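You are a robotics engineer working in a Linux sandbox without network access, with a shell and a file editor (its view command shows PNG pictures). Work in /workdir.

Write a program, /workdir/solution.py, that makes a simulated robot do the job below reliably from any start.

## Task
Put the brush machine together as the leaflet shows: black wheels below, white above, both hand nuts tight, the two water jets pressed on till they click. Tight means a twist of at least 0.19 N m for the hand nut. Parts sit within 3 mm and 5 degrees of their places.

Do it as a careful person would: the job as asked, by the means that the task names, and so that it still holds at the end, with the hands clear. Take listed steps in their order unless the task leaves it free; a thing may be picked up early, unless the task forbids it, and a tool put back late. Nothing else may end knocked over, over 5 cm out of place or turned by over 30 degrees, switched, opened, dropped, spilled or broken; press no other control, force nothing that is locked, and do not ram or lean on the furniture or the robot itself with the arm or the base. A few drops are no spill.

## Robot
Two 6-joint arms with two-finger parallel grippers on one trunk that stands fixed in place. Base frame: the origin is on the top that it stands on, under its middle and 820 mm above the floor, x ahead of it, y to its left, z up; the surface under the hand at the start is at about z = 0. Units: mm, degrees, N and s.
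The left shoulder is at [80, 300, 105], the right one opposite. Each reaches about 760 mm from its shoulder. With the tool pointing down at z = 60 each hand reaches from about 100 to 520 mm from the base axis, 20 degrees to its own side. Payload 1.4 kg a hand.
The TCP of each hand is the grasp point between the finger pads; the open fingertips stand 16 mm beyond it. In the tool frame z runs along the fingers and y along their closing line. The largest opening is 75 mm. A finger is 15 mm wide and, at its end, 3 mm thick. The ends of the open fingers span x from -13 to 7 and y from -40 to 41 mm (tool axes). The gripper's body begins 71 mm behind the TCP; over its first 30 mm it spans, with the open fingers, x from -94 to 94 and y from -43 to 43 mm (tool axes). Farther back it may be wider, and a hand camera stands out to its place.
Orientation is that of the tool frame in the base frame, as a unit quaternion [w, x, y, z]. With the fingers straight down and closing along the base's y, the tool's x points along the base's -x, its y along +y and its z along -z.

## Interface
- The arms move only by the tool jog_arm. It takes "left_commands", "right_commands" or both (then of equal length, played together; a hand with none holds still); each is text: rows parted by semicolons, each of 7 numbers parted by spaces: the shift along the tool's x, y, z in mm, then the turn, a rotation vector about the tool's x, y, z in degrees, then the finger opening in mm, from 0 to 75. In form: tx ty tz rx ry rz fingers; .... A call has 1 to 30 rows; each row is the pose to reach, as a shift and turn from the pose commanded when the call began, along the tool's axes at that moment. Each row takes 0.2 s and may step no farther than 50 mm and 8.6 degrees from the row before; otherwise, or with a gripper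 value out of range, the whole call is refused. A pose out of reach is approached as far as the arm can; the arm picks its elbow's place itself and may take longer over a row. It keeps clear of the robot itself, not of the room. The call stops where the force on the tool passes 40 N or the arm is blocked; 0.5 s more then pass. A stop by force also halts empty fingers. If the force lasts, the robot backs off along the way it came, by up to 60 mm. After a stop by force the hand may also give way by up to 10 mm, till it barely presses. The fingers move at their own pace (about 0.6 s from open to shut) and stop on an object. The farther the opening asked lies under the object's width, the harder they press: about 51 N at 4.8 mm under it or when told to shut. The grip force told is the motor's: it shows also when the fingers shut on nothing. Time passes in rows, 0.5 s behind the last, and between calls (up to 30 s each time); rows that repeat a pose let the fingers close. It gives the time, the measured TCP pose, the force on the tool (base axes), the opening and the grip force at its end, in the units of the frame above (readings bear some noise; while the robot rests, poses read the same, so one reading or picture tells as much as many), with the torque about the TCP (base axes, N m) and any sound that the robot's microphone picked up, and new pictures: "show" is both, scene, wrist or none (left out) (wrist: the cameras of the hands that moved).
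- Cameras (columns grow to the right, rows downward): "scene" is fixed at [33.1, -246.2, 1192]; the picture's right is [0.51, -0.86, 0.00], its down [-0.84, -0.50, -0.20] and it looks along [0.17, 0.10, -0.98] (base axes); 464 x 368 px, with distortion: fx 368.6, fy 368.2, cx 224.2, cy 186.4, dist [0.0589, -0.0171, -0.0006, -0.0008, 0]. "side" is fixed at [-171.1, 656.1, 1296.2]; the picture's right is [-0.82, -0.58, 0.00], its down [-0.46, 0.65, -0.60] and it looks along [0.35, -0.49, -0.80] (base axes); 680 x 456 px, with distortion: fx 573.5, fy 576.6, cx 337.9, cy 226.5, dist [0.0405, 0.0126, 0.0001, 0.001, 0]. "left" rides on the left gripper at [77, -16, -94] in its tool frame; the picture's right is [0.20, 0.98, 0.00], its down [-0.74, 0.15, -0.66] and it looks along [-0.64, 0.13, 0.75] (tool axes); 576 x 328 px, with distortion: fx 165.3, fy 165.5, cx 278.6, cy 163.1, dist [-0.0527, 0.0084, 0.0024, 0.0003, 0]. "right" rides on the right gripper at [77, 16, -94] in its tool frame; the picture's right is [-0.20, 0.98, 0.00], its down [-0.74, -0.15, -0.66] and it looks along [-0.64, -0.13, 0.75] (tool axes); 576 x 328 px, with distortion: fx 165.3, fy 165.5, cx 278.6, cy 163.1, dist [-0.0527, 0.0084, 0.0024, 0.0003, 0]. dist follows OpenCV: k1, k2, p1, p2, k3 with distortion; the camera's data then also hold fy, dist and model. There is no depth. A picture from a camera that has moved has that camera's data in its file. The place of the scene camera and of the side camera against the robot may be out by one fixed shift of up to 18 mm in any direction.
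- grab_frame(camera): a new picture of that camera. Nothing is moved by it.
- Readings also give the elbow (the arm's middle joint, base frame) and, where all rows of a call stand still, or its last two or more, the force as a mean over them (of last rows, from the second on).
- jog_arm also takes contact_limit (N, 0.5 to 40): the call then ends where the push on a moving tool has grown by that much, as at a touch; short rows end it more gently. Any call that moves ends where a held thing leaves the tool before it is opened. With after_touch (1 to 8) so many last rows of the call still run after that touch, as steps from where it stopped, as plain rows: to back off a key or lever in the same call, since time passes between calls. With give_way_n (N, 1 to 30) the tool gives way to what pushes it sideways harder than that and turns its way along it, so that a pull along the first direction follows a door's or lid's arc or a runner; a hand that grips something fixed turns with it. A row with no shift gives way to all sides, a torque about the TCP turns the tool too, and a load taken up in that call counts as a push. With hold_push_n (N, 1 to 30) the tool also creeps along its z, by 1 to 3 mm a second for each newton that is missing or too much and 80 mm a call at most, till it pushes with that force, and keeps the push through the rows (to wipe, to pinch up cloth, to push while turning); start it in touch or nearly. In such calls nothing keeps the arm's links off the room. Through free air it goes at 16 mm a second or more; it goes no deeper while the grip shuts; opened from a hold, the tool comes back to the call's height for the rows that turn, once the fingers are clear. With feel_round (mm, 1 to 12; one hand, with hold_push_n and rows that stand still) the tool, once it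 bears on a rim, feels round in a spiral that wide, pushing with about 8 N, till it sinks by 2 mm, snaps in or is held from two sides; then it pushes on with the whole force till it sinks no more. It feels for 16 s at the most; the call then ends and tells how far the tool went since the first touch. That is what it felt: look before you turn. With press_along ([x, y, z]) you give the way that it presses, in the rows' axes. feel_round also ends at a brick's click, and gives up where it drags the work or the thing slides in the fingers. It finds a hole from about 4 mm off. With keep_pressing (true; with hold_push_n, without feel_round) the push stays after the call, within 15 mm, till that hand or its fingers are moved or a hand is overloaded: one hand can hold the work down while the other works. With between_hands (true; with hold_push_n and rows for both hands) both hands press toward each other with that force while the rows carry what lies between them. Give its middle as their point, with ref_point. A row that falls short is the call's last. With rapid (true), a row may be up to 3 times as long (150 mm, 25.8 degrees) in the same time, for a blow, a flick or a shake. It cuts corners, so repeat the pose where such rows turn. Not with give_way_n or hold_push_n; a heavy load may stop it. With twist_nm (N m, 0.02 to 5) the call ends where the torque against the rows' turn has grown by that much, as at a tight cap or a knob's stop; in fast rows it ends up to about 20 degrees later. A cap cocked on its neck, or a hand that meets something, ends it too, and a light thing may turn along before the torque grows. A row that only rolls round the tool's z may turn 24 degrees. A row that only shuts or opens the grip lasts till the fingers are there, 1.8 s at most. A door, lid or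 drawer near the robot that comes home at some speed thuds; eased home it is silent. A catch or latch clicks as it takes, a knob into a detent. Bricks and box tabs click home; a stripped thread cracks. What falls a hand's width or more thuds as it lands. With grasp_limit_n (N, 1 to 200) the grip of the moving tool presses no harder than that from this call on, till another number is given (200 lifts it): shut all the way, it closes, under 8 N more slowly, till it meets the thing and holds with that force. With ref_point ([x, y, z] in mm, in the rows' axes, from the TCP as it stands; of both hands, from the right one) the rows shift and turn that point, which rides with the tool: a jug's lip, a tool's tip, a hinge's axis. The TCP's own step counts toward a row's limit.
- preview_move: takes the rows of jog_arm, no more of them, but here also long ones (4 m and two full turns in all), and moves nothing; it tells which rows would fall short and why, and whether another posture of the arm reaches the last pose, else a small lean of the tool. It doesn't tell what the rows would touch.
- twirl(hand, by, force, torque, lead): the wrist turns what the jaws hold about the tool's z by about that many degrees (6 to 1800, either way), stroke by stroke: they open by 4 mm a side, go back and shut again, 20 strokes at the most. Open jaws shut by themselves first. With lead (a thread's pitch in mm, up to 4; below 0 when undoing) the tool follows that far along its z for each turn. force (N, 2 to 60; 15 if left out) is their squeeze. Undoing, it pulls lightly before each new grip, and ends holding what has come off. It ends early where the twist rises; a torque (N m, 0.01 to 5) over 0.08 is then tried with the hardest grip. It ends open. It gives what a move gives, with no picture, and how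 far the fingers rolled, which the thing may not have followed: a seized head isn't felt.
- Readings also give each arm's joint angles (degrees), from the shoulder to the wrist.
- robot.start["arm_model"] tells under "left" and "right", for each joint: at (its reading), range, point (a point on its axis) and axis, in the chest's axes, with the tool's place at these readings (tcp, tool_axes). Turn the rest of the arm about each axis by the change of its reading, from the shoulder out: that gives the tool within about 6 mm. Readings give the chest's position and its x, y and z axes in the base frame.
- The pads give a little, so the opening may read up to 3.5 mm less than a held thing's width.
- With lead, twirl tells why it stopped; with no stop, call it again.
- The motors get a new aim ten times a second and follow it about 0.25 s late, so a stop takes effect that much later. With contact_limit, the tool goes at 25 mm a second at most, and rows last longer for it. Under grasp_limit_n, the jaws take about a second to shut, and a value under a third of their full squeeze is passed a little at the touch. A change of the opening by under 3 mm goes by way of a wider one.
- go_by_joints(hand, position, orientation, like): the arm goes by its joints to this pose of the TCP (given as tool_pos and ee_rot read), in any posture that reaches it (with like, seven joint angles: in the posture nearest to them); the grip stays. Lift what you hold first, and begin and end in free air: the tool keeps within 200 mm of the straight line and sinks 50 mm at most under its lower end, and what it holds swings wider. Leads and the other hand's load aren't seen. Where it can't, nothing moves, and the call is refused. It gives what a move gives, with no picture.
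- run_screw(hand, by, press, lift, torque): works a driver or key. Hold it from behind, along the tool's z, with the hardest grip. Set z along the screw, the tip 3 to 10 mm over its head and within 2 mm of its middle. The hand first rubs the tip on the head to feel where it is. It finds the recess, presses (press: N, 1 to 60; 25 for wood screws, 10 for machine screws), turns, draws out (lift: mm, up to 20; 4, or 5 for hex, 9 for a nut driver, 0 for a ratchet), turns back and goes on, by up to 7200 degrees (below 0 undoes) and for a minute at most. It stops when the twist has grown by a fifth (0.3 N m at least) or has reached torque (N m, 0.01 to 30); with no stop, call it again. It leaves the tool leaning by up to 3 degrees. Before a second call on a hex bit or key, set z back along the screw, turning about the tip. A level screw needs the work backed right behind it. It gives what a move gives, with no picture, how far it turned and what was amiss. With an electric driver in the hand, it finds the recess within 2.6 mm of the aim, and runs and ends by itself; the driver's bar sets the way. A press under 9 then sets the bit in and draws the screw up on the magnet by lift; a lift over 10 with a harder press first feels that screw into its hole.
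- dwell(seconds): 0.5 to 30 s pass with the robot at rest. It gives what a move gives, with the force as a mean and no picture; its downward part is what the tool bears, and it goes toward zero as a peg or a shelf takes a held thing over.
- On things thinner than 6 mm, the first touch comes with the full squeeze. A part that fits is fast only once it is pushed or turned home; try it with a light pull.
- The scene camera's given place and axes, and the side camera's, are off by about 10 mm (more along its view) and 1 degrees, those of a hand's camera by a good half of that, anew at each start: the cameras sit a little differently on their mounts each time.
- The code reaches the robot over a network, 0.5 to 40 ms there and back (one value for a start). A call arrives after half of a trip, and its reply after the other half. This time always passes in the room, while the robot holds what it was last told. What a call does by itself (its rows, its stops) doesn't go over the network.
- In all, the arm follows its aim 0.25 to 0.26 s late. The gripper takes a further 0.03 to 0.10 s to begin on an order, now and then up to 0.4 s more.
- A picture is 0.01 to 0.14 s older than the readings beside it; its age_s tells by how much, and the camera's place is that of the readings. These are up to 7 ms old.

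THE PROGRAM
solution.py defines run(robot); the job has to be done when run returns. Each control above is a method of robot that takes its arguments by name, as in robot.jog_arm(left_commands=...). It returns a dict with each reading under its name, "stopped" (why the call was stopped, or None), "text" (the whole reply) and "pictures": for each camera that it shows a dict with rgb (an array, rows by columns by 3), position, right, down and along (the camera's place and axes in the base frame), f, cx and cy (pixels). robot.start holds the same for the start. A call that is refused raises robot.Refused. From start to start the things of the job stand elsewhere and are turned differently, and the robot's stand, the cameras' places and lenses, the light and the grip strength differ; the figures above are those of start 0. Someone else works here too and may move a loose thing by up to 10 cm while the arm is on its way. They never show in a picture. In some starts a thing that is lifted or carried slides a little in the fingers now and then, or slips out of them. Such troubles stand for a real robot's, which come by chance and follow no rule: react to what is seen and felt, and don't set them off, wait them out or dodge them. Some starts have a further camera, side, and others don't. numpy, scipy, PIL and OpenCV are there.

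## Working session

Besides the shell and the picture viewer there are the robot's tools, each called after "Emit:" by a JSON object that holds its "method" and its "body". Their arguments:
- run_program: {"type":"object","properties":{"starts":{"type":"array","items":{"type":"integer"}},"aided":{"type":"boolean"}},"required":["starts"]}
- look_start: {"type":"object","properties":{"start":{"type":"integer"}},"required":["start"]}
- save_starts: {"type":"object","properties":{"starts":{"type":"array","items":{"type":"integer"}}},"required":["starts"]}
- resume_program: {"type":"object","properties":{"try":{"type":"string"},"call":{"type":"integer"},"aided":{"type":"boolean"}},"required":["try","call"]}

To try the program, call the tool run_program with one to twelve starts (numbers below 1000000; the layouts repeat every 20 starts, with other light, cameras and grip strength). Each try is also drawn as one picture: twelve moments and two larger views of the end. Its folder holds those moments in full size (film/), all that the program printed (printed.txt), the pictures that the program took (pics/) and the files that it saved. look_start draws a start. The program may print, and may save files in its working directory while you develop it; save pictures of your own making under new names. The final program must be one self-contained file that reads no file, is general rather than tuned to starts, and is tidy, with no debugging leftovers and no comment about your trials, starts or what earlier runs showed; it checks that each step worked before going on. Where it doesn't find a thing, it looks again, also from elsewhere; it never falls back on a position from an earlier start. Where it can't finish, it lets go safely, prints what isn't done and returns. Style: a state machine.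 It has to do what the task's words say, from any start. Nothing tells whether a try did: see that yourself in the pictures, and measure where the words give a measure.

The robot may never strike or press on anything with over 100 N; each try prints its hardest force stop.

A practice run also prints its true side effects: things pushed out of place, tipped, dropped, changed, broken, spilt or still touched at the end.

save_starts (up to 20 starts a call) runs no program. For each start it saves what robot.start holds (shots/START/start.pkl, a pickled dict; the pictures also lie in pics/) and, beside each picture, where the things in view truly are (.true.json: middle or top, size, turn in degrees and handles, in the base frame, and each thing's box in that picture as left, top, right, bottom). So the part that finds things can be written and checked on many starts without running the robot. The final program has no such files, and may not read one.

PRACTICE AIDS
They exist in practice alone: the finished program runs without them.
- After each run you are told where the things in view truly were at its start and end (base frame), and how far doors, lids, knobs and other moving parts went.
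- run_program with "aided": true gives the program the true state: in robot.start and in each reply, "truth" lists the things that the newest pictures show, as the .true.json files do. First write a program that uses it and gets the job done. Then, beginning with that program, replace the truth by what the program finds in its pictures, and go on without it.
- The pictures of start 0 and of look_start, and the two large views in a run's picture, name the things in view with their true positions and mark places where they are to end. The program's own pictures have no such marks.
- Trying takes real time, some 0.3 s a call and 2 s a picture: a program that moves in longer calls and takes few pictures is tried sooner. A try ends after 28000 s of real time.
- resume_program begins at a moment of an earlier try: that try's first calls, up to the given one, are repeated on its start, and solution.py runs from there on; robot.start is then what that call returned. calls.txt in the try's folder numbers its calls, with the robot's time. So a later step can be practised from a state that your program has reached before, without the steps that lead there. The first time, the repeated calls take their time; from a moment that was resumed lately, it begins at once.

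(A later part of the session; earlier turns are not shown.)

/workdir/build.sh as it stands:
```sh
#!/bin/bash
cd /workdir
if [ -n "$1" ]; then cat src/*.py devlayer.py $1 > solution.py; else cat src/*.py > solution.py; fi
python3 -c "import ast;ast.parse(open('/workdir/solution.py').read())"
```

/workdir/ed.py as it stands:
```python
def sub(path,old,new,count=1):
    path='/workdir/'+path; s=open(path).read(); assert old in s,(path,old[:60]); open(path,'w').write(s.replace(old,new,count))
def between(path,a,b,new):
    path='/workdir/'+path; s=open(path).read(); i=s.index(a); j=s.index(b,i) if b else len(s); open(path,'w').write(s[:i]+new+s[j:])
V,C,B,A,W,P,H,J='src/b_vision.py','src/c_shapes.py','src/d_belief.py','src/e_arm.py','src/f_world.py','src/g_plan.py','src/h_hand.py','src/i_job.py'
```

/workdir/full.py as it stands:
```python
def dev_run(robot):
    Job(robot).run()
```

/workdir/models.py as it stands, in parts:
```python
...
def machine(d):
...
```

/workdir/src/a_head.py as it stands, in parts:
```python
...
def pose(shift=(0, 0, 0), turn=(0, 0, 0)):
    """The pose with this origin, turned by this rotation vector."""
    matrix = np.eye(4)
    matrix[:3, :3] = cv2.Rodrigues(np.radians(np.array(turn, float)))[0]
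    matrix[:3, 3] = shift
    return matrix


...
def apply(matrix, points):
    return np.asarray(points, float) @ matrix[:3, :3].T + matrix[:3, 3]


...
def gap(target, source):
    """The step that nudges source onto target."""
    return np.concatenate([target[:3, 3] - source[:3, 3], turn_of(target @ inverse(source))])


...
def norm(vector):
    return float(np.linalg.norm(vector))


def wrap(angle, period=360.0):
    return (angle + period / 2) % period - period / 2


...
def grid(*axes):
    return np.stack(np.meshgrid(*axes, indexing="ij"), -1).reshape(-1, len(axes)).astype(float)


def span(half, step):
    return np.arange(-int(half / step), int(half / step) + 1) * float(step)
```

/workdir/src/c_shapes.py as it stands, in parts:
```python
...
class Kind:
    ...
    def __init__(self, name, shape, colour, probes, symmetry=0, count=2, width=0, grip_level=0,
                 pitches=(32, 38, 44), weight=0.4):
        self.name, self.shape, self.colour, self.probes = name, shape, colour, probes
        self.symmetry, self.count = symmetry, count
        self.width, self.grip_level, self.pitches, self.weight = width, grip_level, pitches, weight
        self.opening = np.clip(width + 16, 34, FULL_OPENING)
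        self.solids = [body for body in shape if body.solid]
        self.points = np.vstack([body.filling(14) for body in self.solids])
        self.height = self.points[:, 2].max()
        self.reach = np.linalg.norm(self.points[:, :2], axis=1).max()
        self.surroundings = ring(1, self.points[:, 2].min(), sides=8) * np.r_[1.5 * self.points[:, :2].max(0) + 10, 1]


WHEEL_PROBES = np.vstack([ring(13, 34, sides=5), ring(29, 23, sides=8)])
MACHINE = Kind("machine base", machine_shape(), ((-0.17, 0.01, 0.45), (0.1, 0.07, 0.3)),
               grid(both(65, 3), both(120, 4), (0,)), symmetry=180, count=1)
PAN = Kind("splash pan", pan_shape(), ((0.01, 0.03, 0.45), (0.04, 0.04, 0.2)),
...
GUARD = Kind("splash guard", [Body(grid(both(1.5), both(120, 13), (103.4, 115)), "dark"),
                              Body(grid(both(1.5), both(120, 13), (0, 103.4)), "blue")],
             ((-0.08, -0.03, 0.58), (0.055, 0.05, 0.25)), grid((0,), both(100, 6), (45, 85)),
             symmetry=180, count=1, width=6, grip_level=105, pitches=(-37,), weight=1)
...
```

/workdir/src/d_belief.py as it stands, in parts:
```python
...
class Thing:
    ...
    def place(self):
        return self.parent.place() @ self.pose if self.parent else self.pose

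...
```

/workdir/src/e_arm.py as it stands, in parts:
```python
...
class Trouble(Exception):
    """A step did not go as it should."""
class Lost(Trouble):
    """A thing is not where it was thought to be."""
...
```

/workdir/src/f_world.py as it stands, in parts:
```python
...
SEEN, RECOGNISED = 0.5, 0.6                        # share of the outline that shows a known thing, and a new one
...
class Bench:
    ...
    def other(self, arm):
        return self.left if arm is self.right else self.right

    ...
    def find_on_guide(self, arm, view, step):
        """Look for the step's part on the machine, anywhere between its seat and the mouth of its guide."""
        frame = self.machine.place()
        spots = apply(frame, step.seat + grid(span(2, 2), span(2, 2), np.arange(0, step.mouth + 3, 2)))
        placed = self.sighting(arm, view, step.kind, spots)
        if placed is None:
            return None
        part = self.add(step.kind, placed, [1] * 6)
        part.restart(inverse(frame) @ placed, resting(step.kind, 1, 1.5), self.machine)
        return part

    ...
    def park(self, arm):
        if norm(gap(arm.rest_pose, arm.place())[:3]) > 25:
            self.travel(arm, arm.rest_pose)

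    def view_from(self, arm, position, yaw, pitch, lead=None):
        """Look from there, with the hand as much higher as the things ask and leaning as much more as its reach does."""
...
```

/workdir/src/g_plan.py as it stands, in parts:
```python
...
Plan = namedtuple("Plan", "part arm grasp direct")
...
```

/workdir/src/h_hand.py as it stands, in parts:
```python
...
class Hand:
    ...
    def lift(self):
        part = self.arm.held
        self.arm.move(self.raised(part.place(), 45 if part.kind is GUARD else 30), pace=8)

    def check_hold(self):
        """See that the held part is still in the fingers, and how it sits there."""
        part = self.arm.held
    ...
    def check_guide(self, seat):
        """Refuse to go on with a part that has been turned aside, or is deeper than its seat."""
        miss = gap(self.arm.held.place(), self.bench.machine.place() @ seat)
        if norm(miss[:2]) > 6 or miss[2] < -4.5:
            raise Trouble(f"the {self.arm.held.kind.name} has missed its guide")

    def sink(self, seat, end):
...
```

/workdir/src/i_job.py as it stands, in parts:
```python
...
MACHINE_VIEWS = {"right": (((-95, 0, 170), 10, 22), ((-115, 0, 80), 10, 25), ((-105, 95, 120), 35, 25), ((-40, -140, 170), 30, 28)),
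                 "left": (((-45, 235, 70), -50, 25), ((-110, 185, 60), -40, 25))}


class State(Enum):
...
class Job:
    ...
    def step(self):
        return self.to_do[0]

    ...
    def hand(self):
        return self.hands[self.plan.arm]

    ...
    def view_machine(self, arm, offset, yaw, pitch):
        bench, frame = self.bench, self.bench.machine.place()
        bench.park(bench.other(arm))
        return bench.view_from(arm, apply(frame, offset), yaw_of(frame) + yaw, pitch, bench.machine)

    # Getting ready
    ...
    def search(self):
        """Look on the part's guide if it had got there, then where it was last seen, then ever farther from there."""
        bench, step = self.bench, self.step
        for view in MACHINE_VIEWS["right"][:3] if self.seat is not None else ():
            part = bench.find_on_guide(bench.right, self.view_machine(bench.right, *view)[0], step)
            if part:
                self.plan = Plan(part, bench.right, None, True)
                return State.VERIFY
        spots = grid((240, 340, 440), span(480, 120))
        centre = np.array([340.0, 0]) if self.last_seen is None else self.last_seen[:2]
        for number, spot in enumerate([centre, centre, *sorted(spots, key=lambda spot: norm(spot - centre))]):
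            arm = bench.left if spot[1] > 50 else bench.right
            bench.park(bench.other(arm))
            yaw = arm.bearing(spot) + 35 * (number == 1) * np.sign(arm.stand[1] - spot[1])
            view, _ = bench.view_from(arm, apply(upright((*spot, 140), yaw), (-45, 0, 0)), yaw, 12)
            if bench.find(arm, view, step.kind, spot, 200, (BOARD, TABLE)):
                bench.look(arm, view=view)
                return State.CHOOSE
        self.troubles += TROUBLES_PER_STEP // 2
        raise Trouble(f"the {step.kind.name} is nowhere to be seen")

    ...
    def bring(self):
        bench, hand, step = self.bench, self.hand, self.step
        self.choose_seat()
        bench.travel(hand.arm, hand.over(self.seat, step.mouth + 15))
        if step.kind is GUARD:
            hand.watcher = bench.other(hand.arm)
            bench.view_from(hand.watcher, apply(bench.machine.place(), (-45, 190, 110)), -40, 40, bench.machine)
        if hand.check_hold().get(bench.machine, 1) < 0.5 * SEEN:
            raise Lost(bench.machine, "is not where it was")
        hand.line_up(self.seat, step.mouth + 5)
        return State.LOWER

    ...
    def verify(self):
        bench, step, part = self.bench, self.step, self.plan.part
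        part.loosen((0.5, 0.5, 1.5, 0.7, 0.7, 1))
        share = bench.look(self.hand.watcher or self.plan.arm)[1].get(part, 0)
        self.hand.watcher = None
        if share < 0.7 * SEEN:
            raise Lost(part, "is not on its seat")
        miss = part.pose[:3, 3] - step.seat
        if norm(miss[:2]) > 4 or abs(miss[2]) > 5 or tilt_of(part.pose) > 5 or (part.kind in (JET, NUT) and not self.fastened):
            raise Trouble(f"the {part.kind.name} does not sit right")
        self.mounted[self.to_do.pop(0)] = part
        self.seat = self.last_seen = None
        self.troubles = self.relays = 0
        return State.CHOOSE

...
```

```bash
cd /workdir && for r in 008_start7 009_start10; do grep -A1 -B3 "> verify" runs/$r/trace.txt | grep -B4 "look.*splgua" | tail -5 | sed -E 's/(look [lr]).*(splgua:[0-9.]+)[^|]*/\1 \2/; s/ +/ /g' | cut -c1-200; done; grep -n "solbru:0.17" runs/00[89]*/trace.txt | cut -c1-60; timeout 300 python3 replay.py 008_start7 104,108 "scale=2.5,crop=(200,60,520,300)"
```

```text
164 347 look r macbas:0.86 whiwhe:0.83 splpan:0.82 | splpan[-10.2 -1.9 -0.6] y-1.0 macbas[-10.4 -2.5 -0.3] y-0.9
164 347 > release
165 349 fingers 67 F[2.5 1.4 1.3] w67.1
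167 352 > verify
168 352 look r splgua:1.00| macbas[-10.4 -2.5 -0.3] y-0.9
862 1860 lower to 49.4 h 45.4 off [ 0.2 -0.3 45.4 -0.8 -7.9 -0.2] F[ 3.5 -0.7 2.6] w5.2 T[ 419. -165. 183.] y90.0 t8
862 1860 > release
863 1861 fingers 34.0 F[0.7 1. 0.2] w34.5
864 1862 > verify
865 1862 look r splgua:0.47| macbas[ 3.5 -3.5 -0.3] y-0.1
runs/008_start4/trace.txt:126:137 285   look r macbas:0.85 s
```

View /workdir/tmp/v.png

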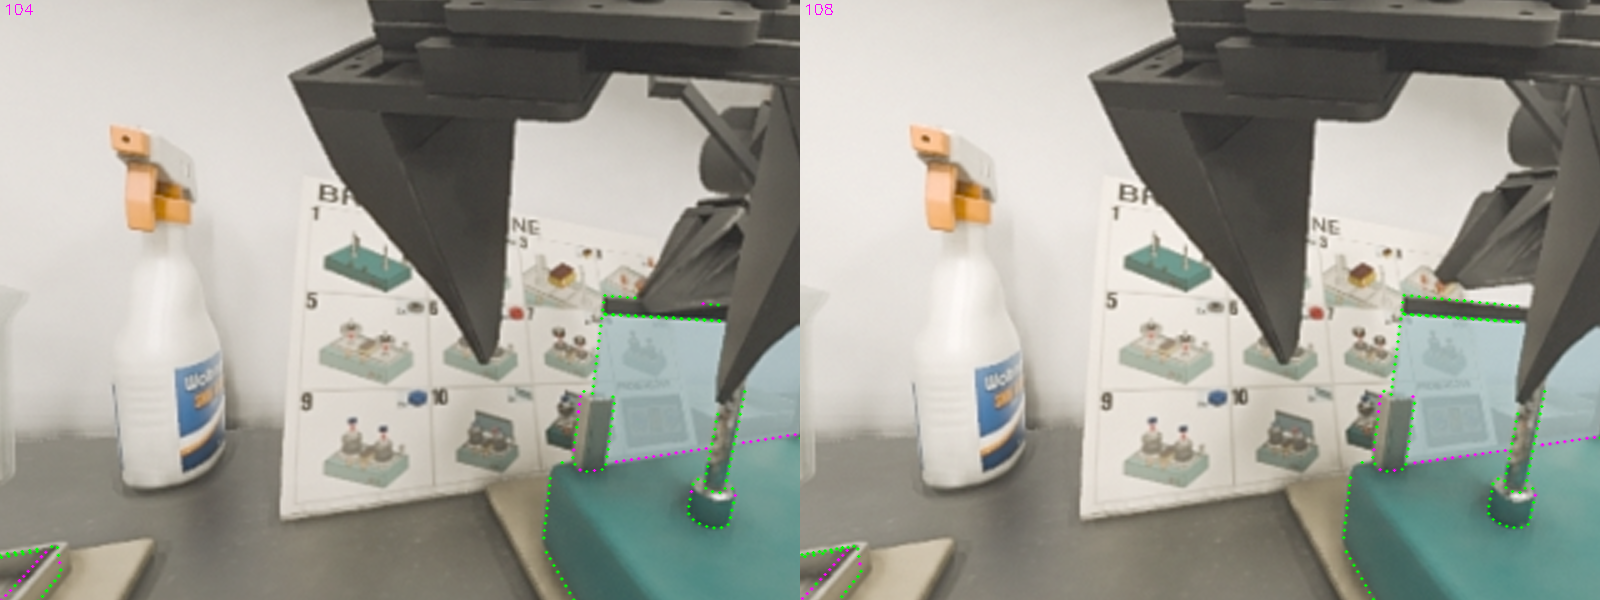

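```bash
cd /workdir && python3 - <<'E'
from ed import *
sub(H,'''        miss = gap(self.arm.held.place(), self.bench.machine.place() @ seat)
        if norm(miss[:2]) > 6 or miss[2] < -4.5:
            raise Trouble(f"the {self.arm.held.kind.name} has missed its guide")
''','''        part = self.arm.held
        miss = gap(part.place(), self.bench.machine.place() @ seat)
        if part.kind.aside(miss) > 7 or miss[2] < -4.5:
            raise Trouble(f"the {part.kind.name} has missed its guide")
''')
sub(C,'''np.r_[1.5 * self.points[:, :2].max(0) + 10, 1]
''','''np.r_[1.5 * self.points[:, :2].max(0) + 10, 1]

    def aside(self, step):
        """How far sideways a small step takes it, at its ends if it is oblong."""
        return norm(step[:2]) + (self.symmetry == 180) * self.reach * np.radians(abs(wrap(step[5], 180)))
''')
sub(W,'''        spots = apply(frame, step.seat + grid(span(2, 2), span(2, 2), np.arange(0, step.mouth + 3, 2)))
''','''        beside = span(2 + step.kind.reach / 12, 2)
        spots = apply(frame, step.seat + grid(beside, beside, np.arange(0, step.mouth + 3, 2)))
''')
sub(J,'''((-110, 185, 60), -40, 25))}
''','''((-110, 185, 60), -40, 25))}
GUARD_VIEW = ((-45, 190, 110), -40, 40)
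''')
sub(J,'''        for view in MACHINE_VIEWS["right"][:3] if self.seat is not None else ():
            part = bench.find_on_guide(bench.right, self.view_machine(bench.right, *view)[0], step)
            if part:
                self.plan = Plan(part, bench.right, None, True)
''','''        arm, views = (bench.left, [GUARD_VIEW]) if step.kind is GUARD else (bench.right, MACHINE_VIEWS["right"][:3])
        for view in views if self.seat is not None else ():
            part = bench.find_on_guide(arm, self.view_machine(arm, *view)[0], step)
            if part:
                self.plan = Plan(part, arm, None, True)
''')
sub(J,'''        bench, frame = self.bench, self.bench.machine.place()
        bench.park(bench.other(arm))
''','''        bench, frame = self.bench, self.bench.machine.place()
        if not bench.other(arm).held:
            bench.park(bench.other(arm))
''')
sub(J,'''            bench.view_from(hand.watcher, apply(bench.machine.place(), (-45, 190, 110)), -40, 40, bench.machine)
''','''            self.view_machine(hand.watcher, *GUARD_VIEW)
''')
sub(J,'''        if share < 0.7 * SEEN:
            raise Lost(part, "is not on its seat")
        miss = part.pose[:3, 3] - step.seat
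        if norm(miss[:2]) > 4 or abs(miss[2]) > 5 or tilt_of''','''        if share < SEEN:
            raise Lost(part, "is not on its seat")
        miss = gap(part.pose, pose(step.seat))
        if part.kind.aside(miss) > 6 or abs(miss[2]) > 4 or tilt_of''')
sub(J,'''        if hand.check_hold().get(bench.machine, 1)''','''        if hand.check_hold().get(bench.machine, 1)''')
E
grep -n "def survey" -A16 src/i_job.py | head -5; ./build.sh full.py && (timeout 500 python3 fake.py 1 | tail -5; grep -E "plan|TROUBLE|cpu" tmp/trace.txt | cut -c1-130)
```

```text
110:    def survey(self):
111-        bench = self.bench
112-        views = {bench.left: ((280, 300, 0), (400, 300, 0)), bench.right: ((290, -450, -10), (360, -470, 25), (370, -440, -45))}
113-        for arm, places in views.items():
114-            bench.park(bench.other(arm))
738 1354 The brush machine is together.
35 61   plan splpan left direct False at [470. 346.  12.] head 3 pitch 14 q [-6. 32. 86. 49. 89. -3.]
53 96   plan splpan right direct True at [224.8  56.4   0. ] head 90 pitch 32 q [ 61.  14. 116.  21.  74. -25.]
87 163   plan solbru right direct True at [ 424. -361.   12.] head 0 pitch 25 q [-10.  12. 113.  31.  86.  -9.]
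110 202   plan watjet right direct True at [280. 210.  12.] head 63 pitch 34 q [67. 44. 67. 34. 91.  4.]
132 238   plan watjet left direct True at [277. 265.  12.] head -57 pitch 34 q [ -5. -19. 144.  38.  61. -57.]
156 280   plan blawhe left direct True at [353. 405.  12.] head 18 pitch 44 q [-20. -17. 145.   8.  89.  -2.]
187 333   plan blawhe left direct False at [360. 285.  12.] head 3 pitch 14 q [  3.   7. 114.  46.  91.   6.]
204 364   plan blawhe right direct True at [304.4  56.3   0. ] head 55 pitch 38 q [ 55.  14. 113.  14.  89.   1.]
235 420   plan sparin left direct True at [270. 400.  12.] head -27 pitch 44 q [-47. -16. 145.  36.  49. -68.]
262 466   plan sparin left direct False at [273. 330.  12.] head 33 pitch 14 q [ -8. -10. 135.  42.  96.  24.]
279 499   plan sparin right direct True at [224.4  56.2   0. ] head 60 pitch 32 q [ 65.  12. 119.  17.  92.   5.]
307 551   plan whiwhe right direct True at [ 429. -449.   12.] head -15 pitch 32 q [-23.  11. 112.  25.  86.  -7.]
333 597   plan whiwhe right direct True at [ 429. -554.   12.] head -30 pitch 32 q [-35.  22.  99.  28.  88.  -4.]
359 642   plan cladis right direct True at [ 331. -456.   12.] head -15 pitch 32 q [-33.  -4. 134.  19.  81. -15.]
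382 680   plan cladis right direct True at [ 331. -376.   12.] head 0 pitch 32 q [-19. -11. 140.  21.  80. -16.]
405 719   plan hannut right direct True at [ 267. -556.   12.] head -30 pitch 40 q [-57.  -6. 138.  11.  74. -22.]
554 1000   plan hannut right direct True at [ 267. -476.   12.] head -30 pitch 36 q [-43. -18. 146.  17.  83. -11.]
698 1276   plan splgua right direct True at [ 519. -466.   12.] head 90 pitch 37 q [ -14.   47.   52.   71.  126. -107.]
738 1354 TROUBLE The brush machine is together.
738 1354 cpu 77
```

Emit:
{"method": "run_program", "body": {"starts": [20,21,22,23,24,25,27,28,29,30,34,41], "aided": true}}

```text
start 20: the program ran to its end; ended at 1788 s after 818 calls; force stops 0; side effects: none; picture: runs/010_start20/film.png
truly, at the start (base frame, mm): brush machine base middle [354.0, -166.0, 113.0], turned -90.0 degrees; splash pan middle [478.0, 343.0, 21.0], turned -89.0 degrees; sole brush middle [424.0, -361.0, 30.0], turned -90.0 degrees; splash guard middle [519.0, -466.0, 70.0], turned -90.0 degrees; black brush wheel middle [363.0, 406.0, 29.0], turned -89.0 degrees; spacer ring middle [280.0, 405.0, 19.0], turned -89.0 degrees; white brush wheel middle [429.0, -449.0, 29.0], turned -90.0 degrees; clamp disc middle [331.0, -376.0, 17.0], turned -90.0 degrees; black brush wheel middle [366.0, 286.0, 29.0], turned -89.0 degrees; spacer ring middle [281.0, 335.0, 19.0], turned -89.0 degrees; white brush wheel middle [429.0, -554.0, 29.0], turned -90.0 degrees; clamp disc middle [331.0, -456.0, 17.0], turned -90.0 degrees; hand nut middle [267.0, -476.0, 23.0], turned -90.0 degrees; water jet middle [282.0, 270.0, 27.0], turned -89.0 degrees; hand nut middle [267.0, -556.0, 23.0], turned -90.0 degrees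; water jet middle [283.0, 215.0, 27.0], turned -89.0 degrees
truly, at the end (base frame, mm): brush machine base middle [354.0, -166.0, 113.0], turned -90.0 degrees; splash pan middle [355.0, -166.0, 91.0], turned 90.0 degrees; sole brush middle [355.0, -166.0, 103.0], turned -90.0 degrees; splash guard middle [428.0, -165.0, 140.0], turned 90.0 degrees; black brush wheel middle [354.0, -91.0, 119.0], turned -169.0 degrees; spacer ring middle [355.0, -92.0, 143.0], turned -110.0 degrees; white brush wheel middle [355.0, -91.0, 167.0], turned -39.0 degrees; clamp disc middle [355.0, -241.0, 188.0], turned -80.0 degrees; black brush wheel middle [355.0, -241.0, 119.0], turned -179.0 degrees; spacer ring middle [355.0, -241.0, 143.0], turned -179.0 degrees; white brush wheel middle [355.0, -241.0, 167.0], turned -50.0 degrees; clamp disc middle [354.0, -92.0, 188.0], turned -35.0 degrees; hand nut middle [354.0, -241.0, 205.0], turned -16.0 degrees; water jet middle [278.0, -198.0, 105.0], turned 161.0 degrees; hand nut middle [354.0, -91.0, 205.0], turned 10.0 degrees; water jet middle [278.0, -134.0, 105.0], turned -110.0 degrees
762 1659 pick: the splash guard is not where it was
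818 1788 The brush machine is together.

start 21: the program ran to its end; ended at 2061 s after 928 calls; force stops 0; side effects: none; picture: runs/010_start21/film.png
truly, at the start (base frame, mm): brush machine base middle [354.0, -166.0, 113.0], turned -90.0 degrees; splash pan middle [470.0, 346.0, 21.0], turned -87.0 degrees; sole brush middle [424.0, -361.0, 30.0], turned -90.0 degrees; splash guard middle [519.0, -466.0, 70.0], turned -90.0 degrees; black brush wheel middle [353.0, 405.0, 29.0], turned -87.0 degrees; spacer ring middle [270.0, 400.0, 19.0], turned -87.0 degrees; white brush wheel middle [429.0, -449.0, 29.0], turned -90.0 degrees; clamp disc middle [331.0, -376.0, 17.0], turned -90.0 degrees; black brush wheel middle [360.0, 285.0, 29.0], turned -87.0 degrees; spacer ring middle [273.0, 330.0, 19.0], turned -87.0 degrees; white brush wheel middle [429.0, -554.0, 29.0], turned -90.0 degrees; clamp disc middle [331.0, -456.0, 17.0], turned -90.0 degrees; hand nut middle [267.0, -476.0, 23.0], turned -90.0 degrees; water jet middle [277.0, 265.0, 27.0], turned -87.0 degrees; hand nut middle [267.0, -556.0, 23.0], turned -90.0 degrees; water jet middle [280.0, 210.0, 27.0], turned -87.0 degrees
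truly, at the end (base frame, mm): brush machine base middle [354.0, -166.0, 113.0], turned -90.0 degrees; splash pan middle [355.0, -168.0, 91.0], turned 90.0 degrees; sole brush middle [356.0, -168.0, 103.0], turned -90.0 degrees; splash guard middle [429.0, -166.0, 140.0], turned 90.0 degrees; black brush wheel middle [355.0, -92.0, 119.0], turned -157.0 degrees; spacer ring middle [355.0, -92.0, 143.0], turned -109.0 degrees; white brush wheel middle [355.0, -91.0, 167.0], turned -39.0 degrees; clamp disc middle [355.0, -241.0, 188.0], turned -80.0 degrees; black brush wheel middle [355.0, -242.0, 119.0], turned 166.0 degrees; spacer ring middle [355.0, -241.0, 143.0], turned -176.0 degrees; white brush wheel middle [355.0, -242.0, 167.0], turned -50.0 degrees; clamp disc middle [355.0, -91.0, 188.0], turned -40.0 degrees; hand nut middle [354.0, -241.0, 205.0], turned -14.0 degrees; water jet middle [278.0, -198.0, 105.0], turned 173.0 degrees; hand nut middle [354.0, -91.0, 205.0], turned 4.0 degrees; water jet middle [278.0, -134.0, 105.0], turned -107.0 degrees
273 586 pick: the black wheel is not where it was
291 634 pick: the black wheel is not where it was
309 682 pick: the black wheel is not where it was
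872 1925 bring: the right arm was stopped: stopped in row 1 (right hand): the held thing left the tool; the commanded pose is now the measured one
928 2061 The brush machine is together.

start 22: the program ran to its end; ended at 1829 s after 920 calls; force stops 0; side effects: none; picture: runs/010_start22/film.png
truly, at the start (base frame, mm): brush machine base middle [354.0, -166.0, 113.0], turned -90.0 degrees; splash pan middle [449.0, 336.0, 21.0], turned -89.0 degrees; sole brush middle [424.0, -361.0, 30.0], turned -90.0 degrees; splash guard middle [519.0, -466.0, 70.0], turned -90.0 degrees; black brush wheel middle [334.0, 399.0, 29.0], turned -89.0 degrees; spacer ring middle [250.0, 397.0, 19.0], turned -89.0 degrees; white brush wheel middle [429.0, -449.0, 29.0], turned -90.0 degrees; clamp disc middle [331.0, -376.0, 17.0], turned -90.0 degrees; black brush wheel middle [337.0, 279.0, 29.0], turned -89.0 degrees; spacer ring middle [252.0, 327.0, 19.0], turned -89.0 degrees; white brush wheel middle [429.0, -554.0, 29.0], turned -90.0 degrees; clamp disc middle [331.0, -456.0, 17.0], turned -90.0 degrees; hand nut middle [267.0, -476.0, 23.0], turned -90.0 degrees; water jet middle [253.0, 262.0, 27.0], turned -89.0 degrees; hand nut middle [267.0, -556.0, 23.0], turned -90.0 degrees; water jet middle [254.0, 207.0, 27.0], turned -89.0 degrees
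truly, at the end (base frame, mm): brush machine base middle [354.0, -166.0, 113.0], turned -90.0 degrees; splash pan middle [354.0, -167.0, 91.0], turned 90.0 degrees; sole brush middle [354.0, -167.0, 103.0], turned -90.0 degrees; splash guard middle [519.0, -466.0, 70.0], turned -90.0 degrees; black brush wheel middle [354.0, -91.0, 119.0], turned -159.0 degrees; spacer ring middle [355.0, -91.0, 143.0], turned -109.0 degrees; white brush wheel middle [355.0, -241.0, 167.0], turned -58.0 degrees; clamp disc middle [355.0, -241.0, 188.0], turned -80.0 degrees; black brush wheel middle [355.0, -241.0, 119.0], turned 167.0 degrees; spacer ring middle [355.0, -241.0, 143.0], turned 127.0 degrees; white brush wheel middle [355.0, -91.0, 167.0], turned -32.0 degrees; clamp disc middle [355.0, -91.0, 188.0], turned -40.0 degrees; hand nut middle [354.0, -241.0, 205.0], turned -25.0 degrees; water jet middle [278.0, -198.0, 105.0], turned -97.0 degrees; hand nut middle [354.0, -91.0, 205.0], turned -1.0 degrees; water jet middle [278.0, -134.0, 105.0], turned -128.0 degrees
894 1801 choose: the splash guard cannot be taken from where it seems to be
897 1806 choose: the splash guard cannot be taken from where it seems to be
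900 1809 choose: the splash guard cannot be taken from where it seems to be
903 1812 choose: the splash guard cannot be taken from where it seems to be
906 1814 choose: the splash guard cannot be taken from where it seems to be
909 1817 choose: the splash guard cannot be taken from where it seems to be
912 1820 choose: the splash guard cannot be taken from where it seems to be
915 1822 choose: the splash guard cannot be taken from where it seems to be
918 1825 choose: the splash guard cannot be taken from where it seems to be
920 1829 Not done: splash guard

start 23: the program ran to its end; ended at 1943 s after 900 calls; force stops 0; side effects: none; picture: runs/010_start23/film.png
truly, at the start (base frame, mm): brush machine base middle [354.0, -166.0, 113.0], turned -90.0 degrees; splash pan middle [430.0, 329.0, 21.0], turned -86.0 degrees; sole brush middle [424.0, -361.0, 30.0], turned -90.0 degrees; splash guard middle [519.0, -466.0, 70.0], turned -90.0 degrees; black brush wheel middle [313.0, 386.0, 29.0], turned -86.0 degrees; spacer ring middle [229.0, 380.0, 19.0], turned -86.0 degrees; white brush wheel middle [429.0, -449.0, 29.0], turned -90.0 degrees; clamp disc middle [331.0, -376.0, 17.0], turned -90.0 degrees; black brush wheel middle [321.0, 266.0, 29.0], turned -86.0 degrees; spacer ring middle [234.0, 310.0, 19.0], turned -86.0 degrees; white brush wheel middle [429.0, -554.0, 29.0], turned -90.0 degrees; clamp disc middle [331.0, -456.0, 17.0], turned -90.0 degrees; hand nut middle [267.0, -476.0, 23.0], turned -90.0 degrees; water jet middle [238.0, 245.0, 27.0], turned -86.0 degrees; hand nut middle [267.0, -556.0, 23.0], turned -90.0 degrees; water jet middle [242.0, 191.0, 27.0], turned -86.0 degrees
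truly, at the end (base frame, mm): brush machine base middle [354.0, -166.0, 113.0], turned -90.0 degrees; splash pan middle [355.0, -166.0, 91.0], turned 90.0 degrees; sole brush middle [355.0, -166.0, 103.0], turned -90.0 degrees; splash guard middle [427.0, -166.0, 140.0], turned 90.0 degrees; black brush wheel middle [354.0, -242.0, 119.0], turned 150.0 degrees; spacer ring middle [355.0, -242.0, 143.0], turned -174.0 degrees; white brush wheel middle [355.0, -91.0, 167.0], turned -33.0 degrees; clamp disc middle [355.0, -241.0, 188.0], turned -79.0 degrees; black brush wheel middle [355.0, -91.0, 119.0], turned -117.0 degrees; spacer ring middle [355.0, -91.0, 143.0], turned -124.0 degrees; white brush wheel middle [354.0, -242.0, 167.0], turned -52.0 degrees; clamp disc middle [354.0, -91.0, 188.0], turned -40.0 degrees; hand nut middle [354.0, -241.0, 205.0], turned -20.0 degrees; water jet middle [278.0, -199.0, 105.0], turned -146.0 degrees; hand nut middle [354.0, -91.0, 205.0], turned 4.0 degrees; water jet middle [278.0, -135.0, 105.0], turned -125.0 degrees
400 839 pick: the right arm was stopped: stopped in row 6 (right hand): the held thing left the tool; the commanded pose is now the measured one
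525 1120 pick: the clamp disc is not where it was
698 1498 pick: the hand nut is not where it was
900 1943 The brush machine is together.

start 24: the program ran to its end; ended at 2011 s after 892 calls; force stops 0; side effects: none; picture: runs/010_start24/film.png
truly, at the start (base frame, mm): brush machine base middle [354.0, -166.0, 113.0], turned -90.0 degrees; splash pan middle [443.0, 335.0, 21.0], turned -90.0 degrees; sole brush middle [424.0, -361.0, 30.0], turned -90.0 degrees; splash guard middle [519.0, -466.0, 70.0], turned -90.0 degrees; black brush wheel middle [331.0, 401.0, 29.0], turned -90.0 degrees; spacer ring middle [247.0, 401.0, 19.0], turned -90.0 degrees; white brush wheel middle [429.0, -449.0, 29.0], turned -90.0 degrees; clamp disc middle [331.0, -376.0, 17.0], turned -90.0 degrees; black brush wheel middle [330.0, 281.0, 29.0], turned -90.0 degrees; spacer ring middle [246.0, 331.0, 19.0], turned -90.0 degrees; white brush wheel middle [429.0, -554.0, 29.0], turned -90.0 degrees; clamp disc middle [331.0, -456.0, 17.0], turned -90.0 degrees; hand nut middle [267.0, -476.0, 23.0], turned -90.0 degrees; water jet middle [245.0, 266.0, 27.0], turned -90.0 degrees; hand nut middle [267.0, -556.0, 23.0], turned -90.0 degrees; water jet middle [245.0, 211.0, 27.0], turned -90.0 degrees
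truly, at the end (base frame, mm): brush machine base middle [354.0, -166.0, 113.0], turned -90.0 degrees; splash pan middle [353.0, -168.0, 91.0], turned 90.0 degrees; sole brush middle [353.0, -167.0, 103.0], turned -90.0 degrees; splash guard middle [428.0, -166.0, 140.0], turned 90.0 degrees; black brush wheel middle [354.0, -92.0, 119.0], turned 169.0 degrees; spacer ring middle [354.0, -91.0, 143.0], turned -116.0 degrees; white brush wheel middle [355.0, -241.0, 167.0], turned -51.0 degrees; clamp disc middle [354.0, -242.0, 188.0], turned -80.0 degrees; black brush wheel middle [355.0, -241.0, 119.0], turned 174.0 degrees; spacer ring middle [355.0, -241.0, 143.0], turned -176.0 degrees; white brush wheel middle [355.0, -91.0, 167.0], turned -25.0 degrees; clamp disc middle [354.0, -91.0, 188.0], turned -40.0 degrees; hand nut middle [354.0, -241.0, 205.0], turned -14.0 degrees; water jet middle [278.0, -198.0, 105.0], turned -151.0 degrees; hand nut middle [354.0, -91.0, 205.0], turned 11.0 degrees; water jet middle [278.0, -134.0, 105.0], turned -131.0 degrees
223 498 pick: the water jet is not between the fingers
892 2011 The brush machine is together.

start 25: the program ran to its end; ended at 1823 s after 879 calls; force stops 0; side effects: none; picture: runs/010_start25/film.png
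truly, at the start (base frame, mm): brush machine base middle [354.0, -166.0, 113.0], turned -90.0 degrees; splash pan middle [463.0, 325.0, 21.0], turned -88.0 degrees; sole brush middle [424.0, -361.0, 30.0], turned -90.0 degrees; splash guard middle [519.0, -466.0, 70.0], turned -90.0 degrees; black brush wheel middle [347.0, 385.0, 29.0], turned -88.0 degrees; spacer ring middle [263.0, 382.0, 19.0], turned -88.0 degrees; white brush wheel middle [429.0, -449.0, 29.0], turned -90.0 degrees; clamp disc middle [331.0, -376.0, 17.0], turned -90.0 degrees; black brush wheel middle [352.0, 265.0, 29.0], turned -88.0 degrees; spacer ring middle [266.0, 312.0, 19.0], turned -88.0 degrees; white brush wheel middle [429.0, -554.0, 29.0], turned -90.0 degrees; clamp disc middle [331.0, -456.0, 17.0], turned -90.0 degrees; hand nut middle [267.0, -476.0, 23.0], turned -90.0 degrees; water jet middle [269.0, 247.0, 27.0], turned -88.0 degrees; hand nut middle [267.0, -556.0, 23.0], turned -90.0 degrees; water jet middle [271.0, 192.0, 27.0], turned -88.0 degrees
truly, at the end (base frame, mm): brush machine base middle [354.0, -166.0, 113.0], turned -90.0 degrees; splash pan middle [355.0, -166.0, 91.0], turned 90.0 degrees; sole brush middle [356.0, -167.0, 103.0], turned -90.0 degrees; splash guard middle [519.0, -467.0, 70.0], turned -90.0 degrees; black brush wheel middle [354.0, -92.0, 119.0], turned -137.0 degrees; spacer ring middle [354.0, -92.0, 143.0], turned -107.0 degrees; white brush wheel middle [354.0, -92.0, 167.0], turned -38.0 degrees; clamp disc middle [355.0, -241.0, 188.0], turned -79.0 degrees; black brush wheel middle [354.0, -242.0, 119.0], turned 166.0 degrees; spacer ring middle [355.0, -242.0, 143.0], turned -174.0 degrees; white brush wheel middle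 [355.0, -242.0, 167.0], turned -50.0 degrees; clamp disc middle [355.0, -91.0, 188.0], turned -38.0 degrees; hand nut middle [354.0, -241.0, 205.0], turned -25.0 degrees; water jet middle [278.0, -198.0, 105.0], turned -96.0 degrees; hand nut middle [354.0, -91.0, 205.0], turned 5.0 degrees; water jet middle [278.0, -134.0, 105.0], turned -108.0 degrees
268 567 pick: the black wheel is not where it was
853 1794 choose: the splash guard cannot be taken from where it seems to be
856 1800 choose: the splash guard cannot be taken from where it seems to be
859 1803 choose: the splash guard cannot be taken from where it seems to be
862 1806 choose: the splash guard cannot be taken from where it seems to be
865 1808 choose: the splash guard cannot be taken from where it seems to be
868 1811 choose: the splash guard cannot be taken from where it seems to be
871 1813 choose: the splash guard cannot be taken from where it seems to be
874 1816 choose: the splash guard cannot be taken from where it seems to be
877 1819 choose: the splash guard cannot be taken from where it seems to be
879 1823 Not done: splash guard

start 27: the program ran to its end; ended at 68 s after 71 calls; force stops 0; side effects: none; picture: runs/010_start27/film.png
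truly, at the start (base frame, mm): brush machine base middle [355.0, -169.0, 113.0], turned -91.0 degrees; splash pan middle [456.0, 341.0, 21.0], turned -87.0 degrees; sole brush middle [424.0, -362.0, 30.0], turned -90.0 degrees; splash guard middle [519.0, -467.0, 70.0], turned -90.0 degrees; black brush wheel middle [340.0, 400.0, 29.0], turned -87.0 degrees; spacer ring middle [256.0, 395.0, 19.0], turned -87.0 degrees; white brush wheel middle [429.0, -450.0, 29.0], turned -90.0 degrees; clamp disc middle [331.0, -377.0, 17.0], turned -90.0 degrees; black brush wheel middle [346.0, 280.0, 29.0], turned -87.0 degrees; spacer ring middle [260.0, 325.0, 19.0], turned -87.0 degrees; white brush wheel middle [429.0, -555.0, 29.0], turned -90.0 degrees; clamp disc middle [331.0, -457.0, 17.0], turned -90.0 degrees; hand nut middle [267.0, -477.0, 23.0], turned -90.0 degrees; water jet middle [263.0, 260.0, 27.0], turned -87.0 degrees; hand nut middle [267.0, -557.0, 23.0], turned -90.0 degrees; water jet middle [266.0, 205.0, 27.0], turned -87.0 degrees
truly, at the end (base frame, mm): brush machine base middle [355.0, -169.0, 113.0], turned -91.0 degrees; splash pan middle [456.0, 341.0, 21.0], turned -87.0 degrees; sole brush middle [424.0, -362.0, 30.0], turned -90.0 degrees; splash guard middle [519.0, -467.0, 70.0], turned -90.0 degrees; black brush wheel middle [340.0, 400.0, 29.0], turned -87.0 degrees; spacer ring middle [256.0, 395.0, 19.0], turned -87.0 degrees; white brush wheel middle [429.0, -450.0, 29.0], turned -90.0 degrees; clamp disc middle [331.0, -377.0, 17.0], turned -90.0 degrees; black brush wheel middle [346.0, 280.0, 29.0], turned -87.0 degrees; spacer ring middle [260.0, 325.0, 19.0], turned -87.0 degrees; white brush wheel middle [429.0,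 -555.0, 29.0], turned -90.0 degrees; clamp disc middle [331.0, -457.0, 17.0], turned -90.0 degrees; hand nut middle [267.0, -477.0, 23.0], turned -90.0 degrees; water jet middle [263.0, 260.0, 27.0], turned -87.0 degrees; hand nut middle [267.0, -557.0, 23.0], turned -90.0 degrees; water jet middle [266.0, 205.0, 27.0], turned -87.0 degrees
31 30 locate: the right camera does not show the machine base
36 30 locate: the right camera does not show the machine base
41 30 locate: the right camera does not show the machine base
46 30 locate: the right camera does not show the machine base
51 30 locate: the right camera does not show the machine base
56 30 locate: the right camera does not show the machine base
61 30 locate: the right camera does not show the machine base
66 30 locate: the right camera does not show the machine base
71 30 locate: the right camera does not show the machine base
71 30 Not done: splash pan, sole brush, water jet, water jet, black wheel, black wheel, spacer ring, spacer ring, white wheel, white wheel, clamp disc, clamp disc, hand nut, hand nut, splash guard

start 28: the program ran to its end; ended at 1843 s after 871 calls; force stops 0; side effects: none; picture: runs/010_start28/film.png
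truly, at the start (base frame, mm): brush machine base middle [354.0, -166.0, 113.0], turned -90.0 degrees; splash pan middle [480.0, 327.0, 21.0], turned -90.0 degrees; sole brush middle [424.0, -361.0, 30.0], turned -90.0 degrees; splash guard middle [519.0, -466.0, 70.0], turned -90.0 degrees; black brush wheel middle [368.0, 393.0, 29.0], turned -90.0 degrees; spacer ring middle [284.0, 393.0, 19.0], turned -90.0 degrees; white brush wheel middle [429.0, -449.0, 29.0], turned -90.0 degrees; clamp disc middle [331.0, -376.0, 17.0], turned -90.0 degrees; black brush wheel middle [367.0, 273.0, 29.0], turned -90.0 degrees; spacer ring middle [283.0, 323.0, 19.0], turned -90.0 degrees; white brush wheel middle [429.0, -554.0, 29.0], turned -90.0 degrees; clamp disc middle [331.0, -456.0, 17.0], turned -90.0 degrees; hand nut middle [267.0, -476.0, 23.0], turned -90.0 degrees; water jet middle [283.0, 258.0, 27.0], turned -90.0 degrees; hand nut middle [267.0, -556.0, 23.0], turned -90.0 degrees; water jet middle [283.0, 203.0, 27.0], turned -90.0 degrees
truly, at the end (base frame, mm): brush machine base middle [354.0, -166.0, 113.0], turned -90.0 degrees; splash pan middle [355.0, -166.0, 91.0], turned 90.0 degrees; sole brush middle [355.0, -167.0, 103.0], turned -90.0 degrees; splash guard middle [428.0, -166.0, 140.0], turned 90.0 degrees; black brush wheel middle [354.0, -92.0, 119.0], turned -162.0 degrees; spacer ring middle [354.0, -91.0, 143.0], turned -113.0 degrees; white brush wheel middle [354.0, -241.0, 167.0], turned -51.0 degrees; clamp disc middle [354.0, -242.0, 188.0], turned -80.0 degrees; black brush wheel middle [354.0, -242.0, 119.0], turned 168.0 degrees; spacer ring middle [354.0, -241.0, 143.0], turned -174.0 degrees; white brush wheel middle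 [354.0, -91.0, 167.0], turned -31.0 degrees; clamp disc middle [355.0, -91.0, 188.0], turned -39.0 degrees; hand nut middle [354.0, -241.0, 205.0], turned -20.0 degrees; water jet middle [278.0, -198.0, 105.0], turned 171.0 degrees; hand nut middle [354.0, -91.0, 205.0], turned 4.0 degrees; water jet middle [278.0, -134.0, 105.0], turned -111.0 degrees
269 565 pick: the black wheel is not where it was
871 1843 The brush machine is together.

start 29: the program ran to its end; ended at 1815 s after 822 calls; force stops 0; side effects: none; picture: runs/010_start29/film.png
truly, at the start (base frame, mm): brush machine base middle [354.0, -166.0, 113.0], turned -90.0 degrees; splash pan middle [439.0, 337.0, 21.0], turned -90.0 degrees; sole brush middle [424.0, -361.0, 30.0], turned -90.0 degrees; splash guard middle [519.0, -466.0, 70.0], turned -90.0 degrees; black brush wheel middle [326.0, 402.0, 29.0], turned -90.0 degrees; spacer ring middle [242.0, 401.0, 19.0], turned -90.0 degrees; white brush wheel middle [429.0, -449.0, 29.0], turned -90.0 degrees; clamp disc middle [331.0, -376.0, 17.0], turned -90.0 degrees; black brush wheel middle [326.0, 282.0, 29.0], turned -90.0 degrees; spacer ring middle [242.0, 331.0, 19.0], turned -90.0 degrees; white brush wheel middle [429.0, -554.0, 29.0], turned -90.0 degrees; clamp disc middle [331.0, -456.0, 17.0], turned -90.0 degrees; hand nut middle [267.0, -476.0, 23.0], turned -90.0 degrees; water jet middle [242.0, 266.0, 27.0], turned -90.0 degrees; hand nut middle [267.0, -556.0, 23.0], turned -90.0 degrees; water jet middle [242.0, 211.0, 27.0], turned -90.0 degrees
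truly, at the end (base frame, mm): brush machine base middle [354.0, -167.0, 113.0], turned -90.0 degrees; splash pan middle [355.0, -167.0, 91.0], turned 90.0 degrees; sole brush middle [355.0, -167.0, 103.0], turned -90.0 degrees; splash guard middle [429.0, -166.0, 140.0], turned 90.0 degrees; black brush wheel middle [354.0, -92.0, 119.0], turned -141.0 degrees; spacer ring middle [355.0, -92.0, 143.0], turned -112.0 degrees; white brush wheel middle [355.0, -242.0, 167.0], turned -52.0 degrees; clamp disc middle [355.0, -242.0, 188.0], turned -81.0 degrees; black brush wheel middle [355.0, -241.0, 119.0], turned -145.0 degrees; spacer ring middle [355.0, -242.0, 143.0], turned 98.0 degrees; white brush wheel middle [355.0, -91.0, 167.0], turned -31.0 degrees; clamp disc middle [354.0, -92.0, 188.0], turned -40.0 degrees; hand nut middle [354.0, -242.0, 205.0], turned -10.0 degrees; water jet middle [278.0, -199.0, 105.0], turned 159.0 degrees; hand nut middle [354.0, -92.0, 205.0], turned 15.0 degrees; water jet middle [278.0, -135.0, 105.0], turned -132.0 degrees
366 771 bring: the right arm was stopped: stopped in row 10 (right hand): the held thing left the tool; the commanded pose is now the measured one
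822 1815 The brush machine is together.

start 30: the program ran to its end; ended at 1832 s after 846 calls; force stops 0; side effects: none; picture: runs/010_start30/film.png
truly, at the start (base frame, mm): brush machine base middle [354.0, -166.0, 113.0], turned -90.0 degrees; splash pan middle [473.0, 339.0, 21.0], turned -93.0 degrees; sole brush middle [424.0, -361.0, 30.0], turned -90.0 degrees; splash guard middle [519.0, -466.0, 70.0], turned -90.0 degrees; black brush wheel middle [364.0, 410.0, 29.0], turned -93.0 degrees; spacer ring middle [280.0, 415.0, 19.0], turned -93.0 degrees; white brush wheel middle [429.0, -449.0, 29.0], turned -90.0 degrees; clamp disc middle [331.0, -376.0, 17.0], turned -90.0 degrees; black brush wheel middle [357.0, 290.0, 29.0], turned -93.0 degrees; spacer ring middle [276.0, 345.0, 19.0], turned -93.0 degrees; white brush wheel middle [429.0, -554.0, 29.0], turned -90.0 degrees; clamp disc middle [331.0, -456.0, 17.0], turned -90.0 degrees; hand nut middle [267.0, -476.0, 23.0], turned -90.0 degrees; water jet middle [273.0, 280.0, 27.0], turned -93.0 degrees; hand nut middle [267.0, -556.0, 23.0], turned -90.0 degrees; water jet middle [270.0, 225.0, 27.0], turned -93.0 degrees
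truly, at the end (base frame, mm): brush machine base middle [354.0, -166.0, 113.0], turned -90.0 degrees; splash pan middle [355.0, -167.0, 91.0], turned 90.0 degrees; sole brush middle [355.0, -167.0, 103.0], turned -90.0 degrees; splash guard middle [428.0, -166.0, 140.0], turned 90.0 degrees; black brush wheel middle [355.0, -92.0, 119.0], turned -168.0 degrees; spacer ring middle [354.0, -92.0, 143.0], turned 138.0 degrees; white brush wheel middle [354.0, -91.0, 167.0], turned -39.0 degrees; clamp disc middle [355.0, -241.0, 188.0], turned -80.0 degrees; black brush wheel middle [354.0, -242.0, 119.0], turned 158.0 degrees; spacer ring middle [354.0, -241.0, 143.0], turned -168.0 degrees; white brush wheel middle [355.0, -242.0, 167.0], turned -56.0 degrees; clamp disc middle [354.0, -91.0, 188.0], turned -39.0 degrees; hand nut middle [354.0, -241.0, 205.0], turned -20.0 degrees; water jet middle [278.0, -198.0, 105.0], turned 156.0 degrees; hand nut middle [354.0, -91.0, 205.0], turned 5.0 degrees; water jet middle [278.0, -134.0, 105.0], turned -113.0 degrees
257 546 pick: the black wheel is not where it was
270 571 pick: the black wheel is not where it was
846 1832 The brush machine is together.

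start 34: the program ran to its end; ended at 2022 s after 932 calls; force stops 0; side effects: none; picture: runs/010_start34/film.png
truly, at the start (base frame, mm): brush machine base middle [354.0, -166.0, 113.0], turned -90.0 degrees; splash pan middle [440.0, 339.0, 21.0], turned -82.0 degrees; sole brush middle [424.0, -361.0, 30.0], turned -90.0 degrees; splash guard middle [519.0, -466.0, 70.0], turned -90.0 degrees; black brush wheel middle [319.0, 387.0, 29.0], turned -82.0 degrees; spacer ring middle [236.0, 375.0, 19.0], turned -82.0 degrees; white brush wheel middle [429.0, -449.0, 29.0], turned -90.0 degrees; clamp disc middle [331.0, -376.0, 17.0], turned -90.0 degrees; black brush wheel middle [336.0, 269.0, 29.0], turned -82.0 degrees; spacer ring middle [246.0, 306.0, 19.0], turned -82.0 degrees; white brush wheel middle [429.0, -554.0, 29.0], turned -90.0 degrees; clamp disc middle [331.0, -456.0, 17.0], turned -90.0 degrees; hand nut middle [267.0, -476.0, 23.0], turned -90.0 degrees; water jet middle [255.0, 242.0, 27.0], turned -82.0 degrees; hand nut middle [267.0, -556.0, 23.0], turned -90.0 degrees; water jet middle [263.0, 187.0, 27.0], turned -82.0 degrees
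truly, at the end (base frame, mm): brush machine base middle [354.0, -166.0, 113.0], turned -90.0 degrees; splash pan middle [355.0, -167.0, 91.0], turned 90.0 degrees; sole brush middle [356.0, -167.0, 103.0], turned -90.0 degrees; splash guard middle [429.0, -166.0, 140.0], turned 90.0 degrees; black brush wheel middle [355.0, -92.0, 119.0], turned -122.0 degrees; spacer ring middle [355.0, -91.0, 143.0], turned -91.0 degrees; white brush wheel middle [355.0, -241.0, 167.0], turned -52.0 degrees; clamp disc middle [355.0, -241.0, 188.0], turned -80.0 degrees; black brush wheel middle [355.0, -241.0, 119.0], turned -133.0 degrees; spacer ring middle [354.0, -241.0, 143.0], turned -143.0 degrees; white brush wheel middle [355.0, -91.0, 167.0], turned -31.0 degrees; clamp disc middle [355.0, -91.0, 188.0], turned -40.0 degrees; hand nut middle [354.0, -241.0, 205.0], turned -20.0 degrees; water jet middle [279.0, -198.0, 106.0], turned -150.0 degrees; hand nut middle [354.0, -91.0, 205.0], turned 10.0 degrees; water jet middle [278.0, -134.0, 105.0], turned -103.0 degrees
87 176 bring: the right arm was stopped: stopped in row 9 (right hand): the held thing left the tool; the commanded pose is now the measured one
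202 426 press: the water jet does not click on
221 453 press: the water jet does not click on
932 2022 The brush machine is together.

start 41: the program ran to its end; ended at 1833 s after 860 calls; force stops 0; side effects: none; picture: runs/010_start41/film.png
truly, at the start (base frame, mm): brush machine base middle [354.0, -166.0, 113.0], turned -90.0 degrees; splash pan middle [470.0, 346.0, 21.0], turned -87.0 degrees; sole brush middle [424.0, -361.0, 30.0], turned -90.0 degrees; splash guard middle [519.0, -466.0, 70.0], turned -90.0 degrees; black brush wheel middle [353.0, 405.0, 29.0], turned -87.0 degrees; spacer ring middle [270.0, 400.0, 19.0], turned -87.0 degrees; white brush wheel middle [429.0, -449.0, 29.0], turned -90.0 degrees; clamp disc middle [331.0, -376.0, 17.0], turned -90.0 degrees; black brush wheel middle [360.0, 285.0, 29.0], turned -87.0 degrees; spacer ring middle [273.0, 330.0, 19.0], turned -87.0 degrees; white brush wheel middle [429.0, -554.0, 29.0], turned -90.0 degrees; clamp disc middle [331.0, -456.0, 17.0], turned -90.0 degrees; hand nut middle [267.0, -476.0, 23.0], turned -90.0 degrees; water jet middle [277.0, 265.0, 27.0], turned -87.0 degrees; hand nut middle [267.0, -556.0, 23.0], turned -90.0 degrees; water jet middle [280.0, 210.0, 27.0], turned -87.0 degrees
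truly, at the end (base frame, mm): brush machine base middle [354.0, -167.0, 113.0], turned -90.0 degrees; splash pan middle [355.0, -168.0, 91.0], turned 90.0 degrees; sole brush middle [356.0, -168.0, 103.0], turned -90.0 degrees; splash guard middle [428.0, -166.0, 140.0], turned 90.0 degrees; black brush wheel middle [355.0, -92.0, 119.0], turned -157.0 degrees; spacer ring middle [355.0, -92.0, 143.0], turned -107.0 degrees; white brush wheel middle [354.0, -92.0, 167.0], turned -39.0 degrees; clamp disc middle [355.0, -242.0, 188.0], turned -80.0 degrees; black brush wheel middle [355.0, -242.0, 119.0], turned 168.0 degrees; spacer ring middle [355.0, -242.0, 143.0], turned -176.0 degrees; white brush wheel middle [355.0, -242.0, 167.0], turned -52.0 degrees; clamp disc middle [354.0, -91.0, 188.0], turned -39.0 degrees; hand nut middle [354.0, -242.0, 205.0], turned -20.0 degrees; water jet middle [278.0, -199.0, 105.0], turned 174.0 degrees; hand nut middle [354.0, -92.0, 205.0], turned 5.0 degrees; water jet middle [278.0, -135.0, 105.0], turned -107.0 degrees
259 533 pick: the black wheel is not where it was
277 580 pick: the black wheel is not where it was
658 1403 verify: the hand nut is not on its seat
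860 1833 The brush machine is together.
```

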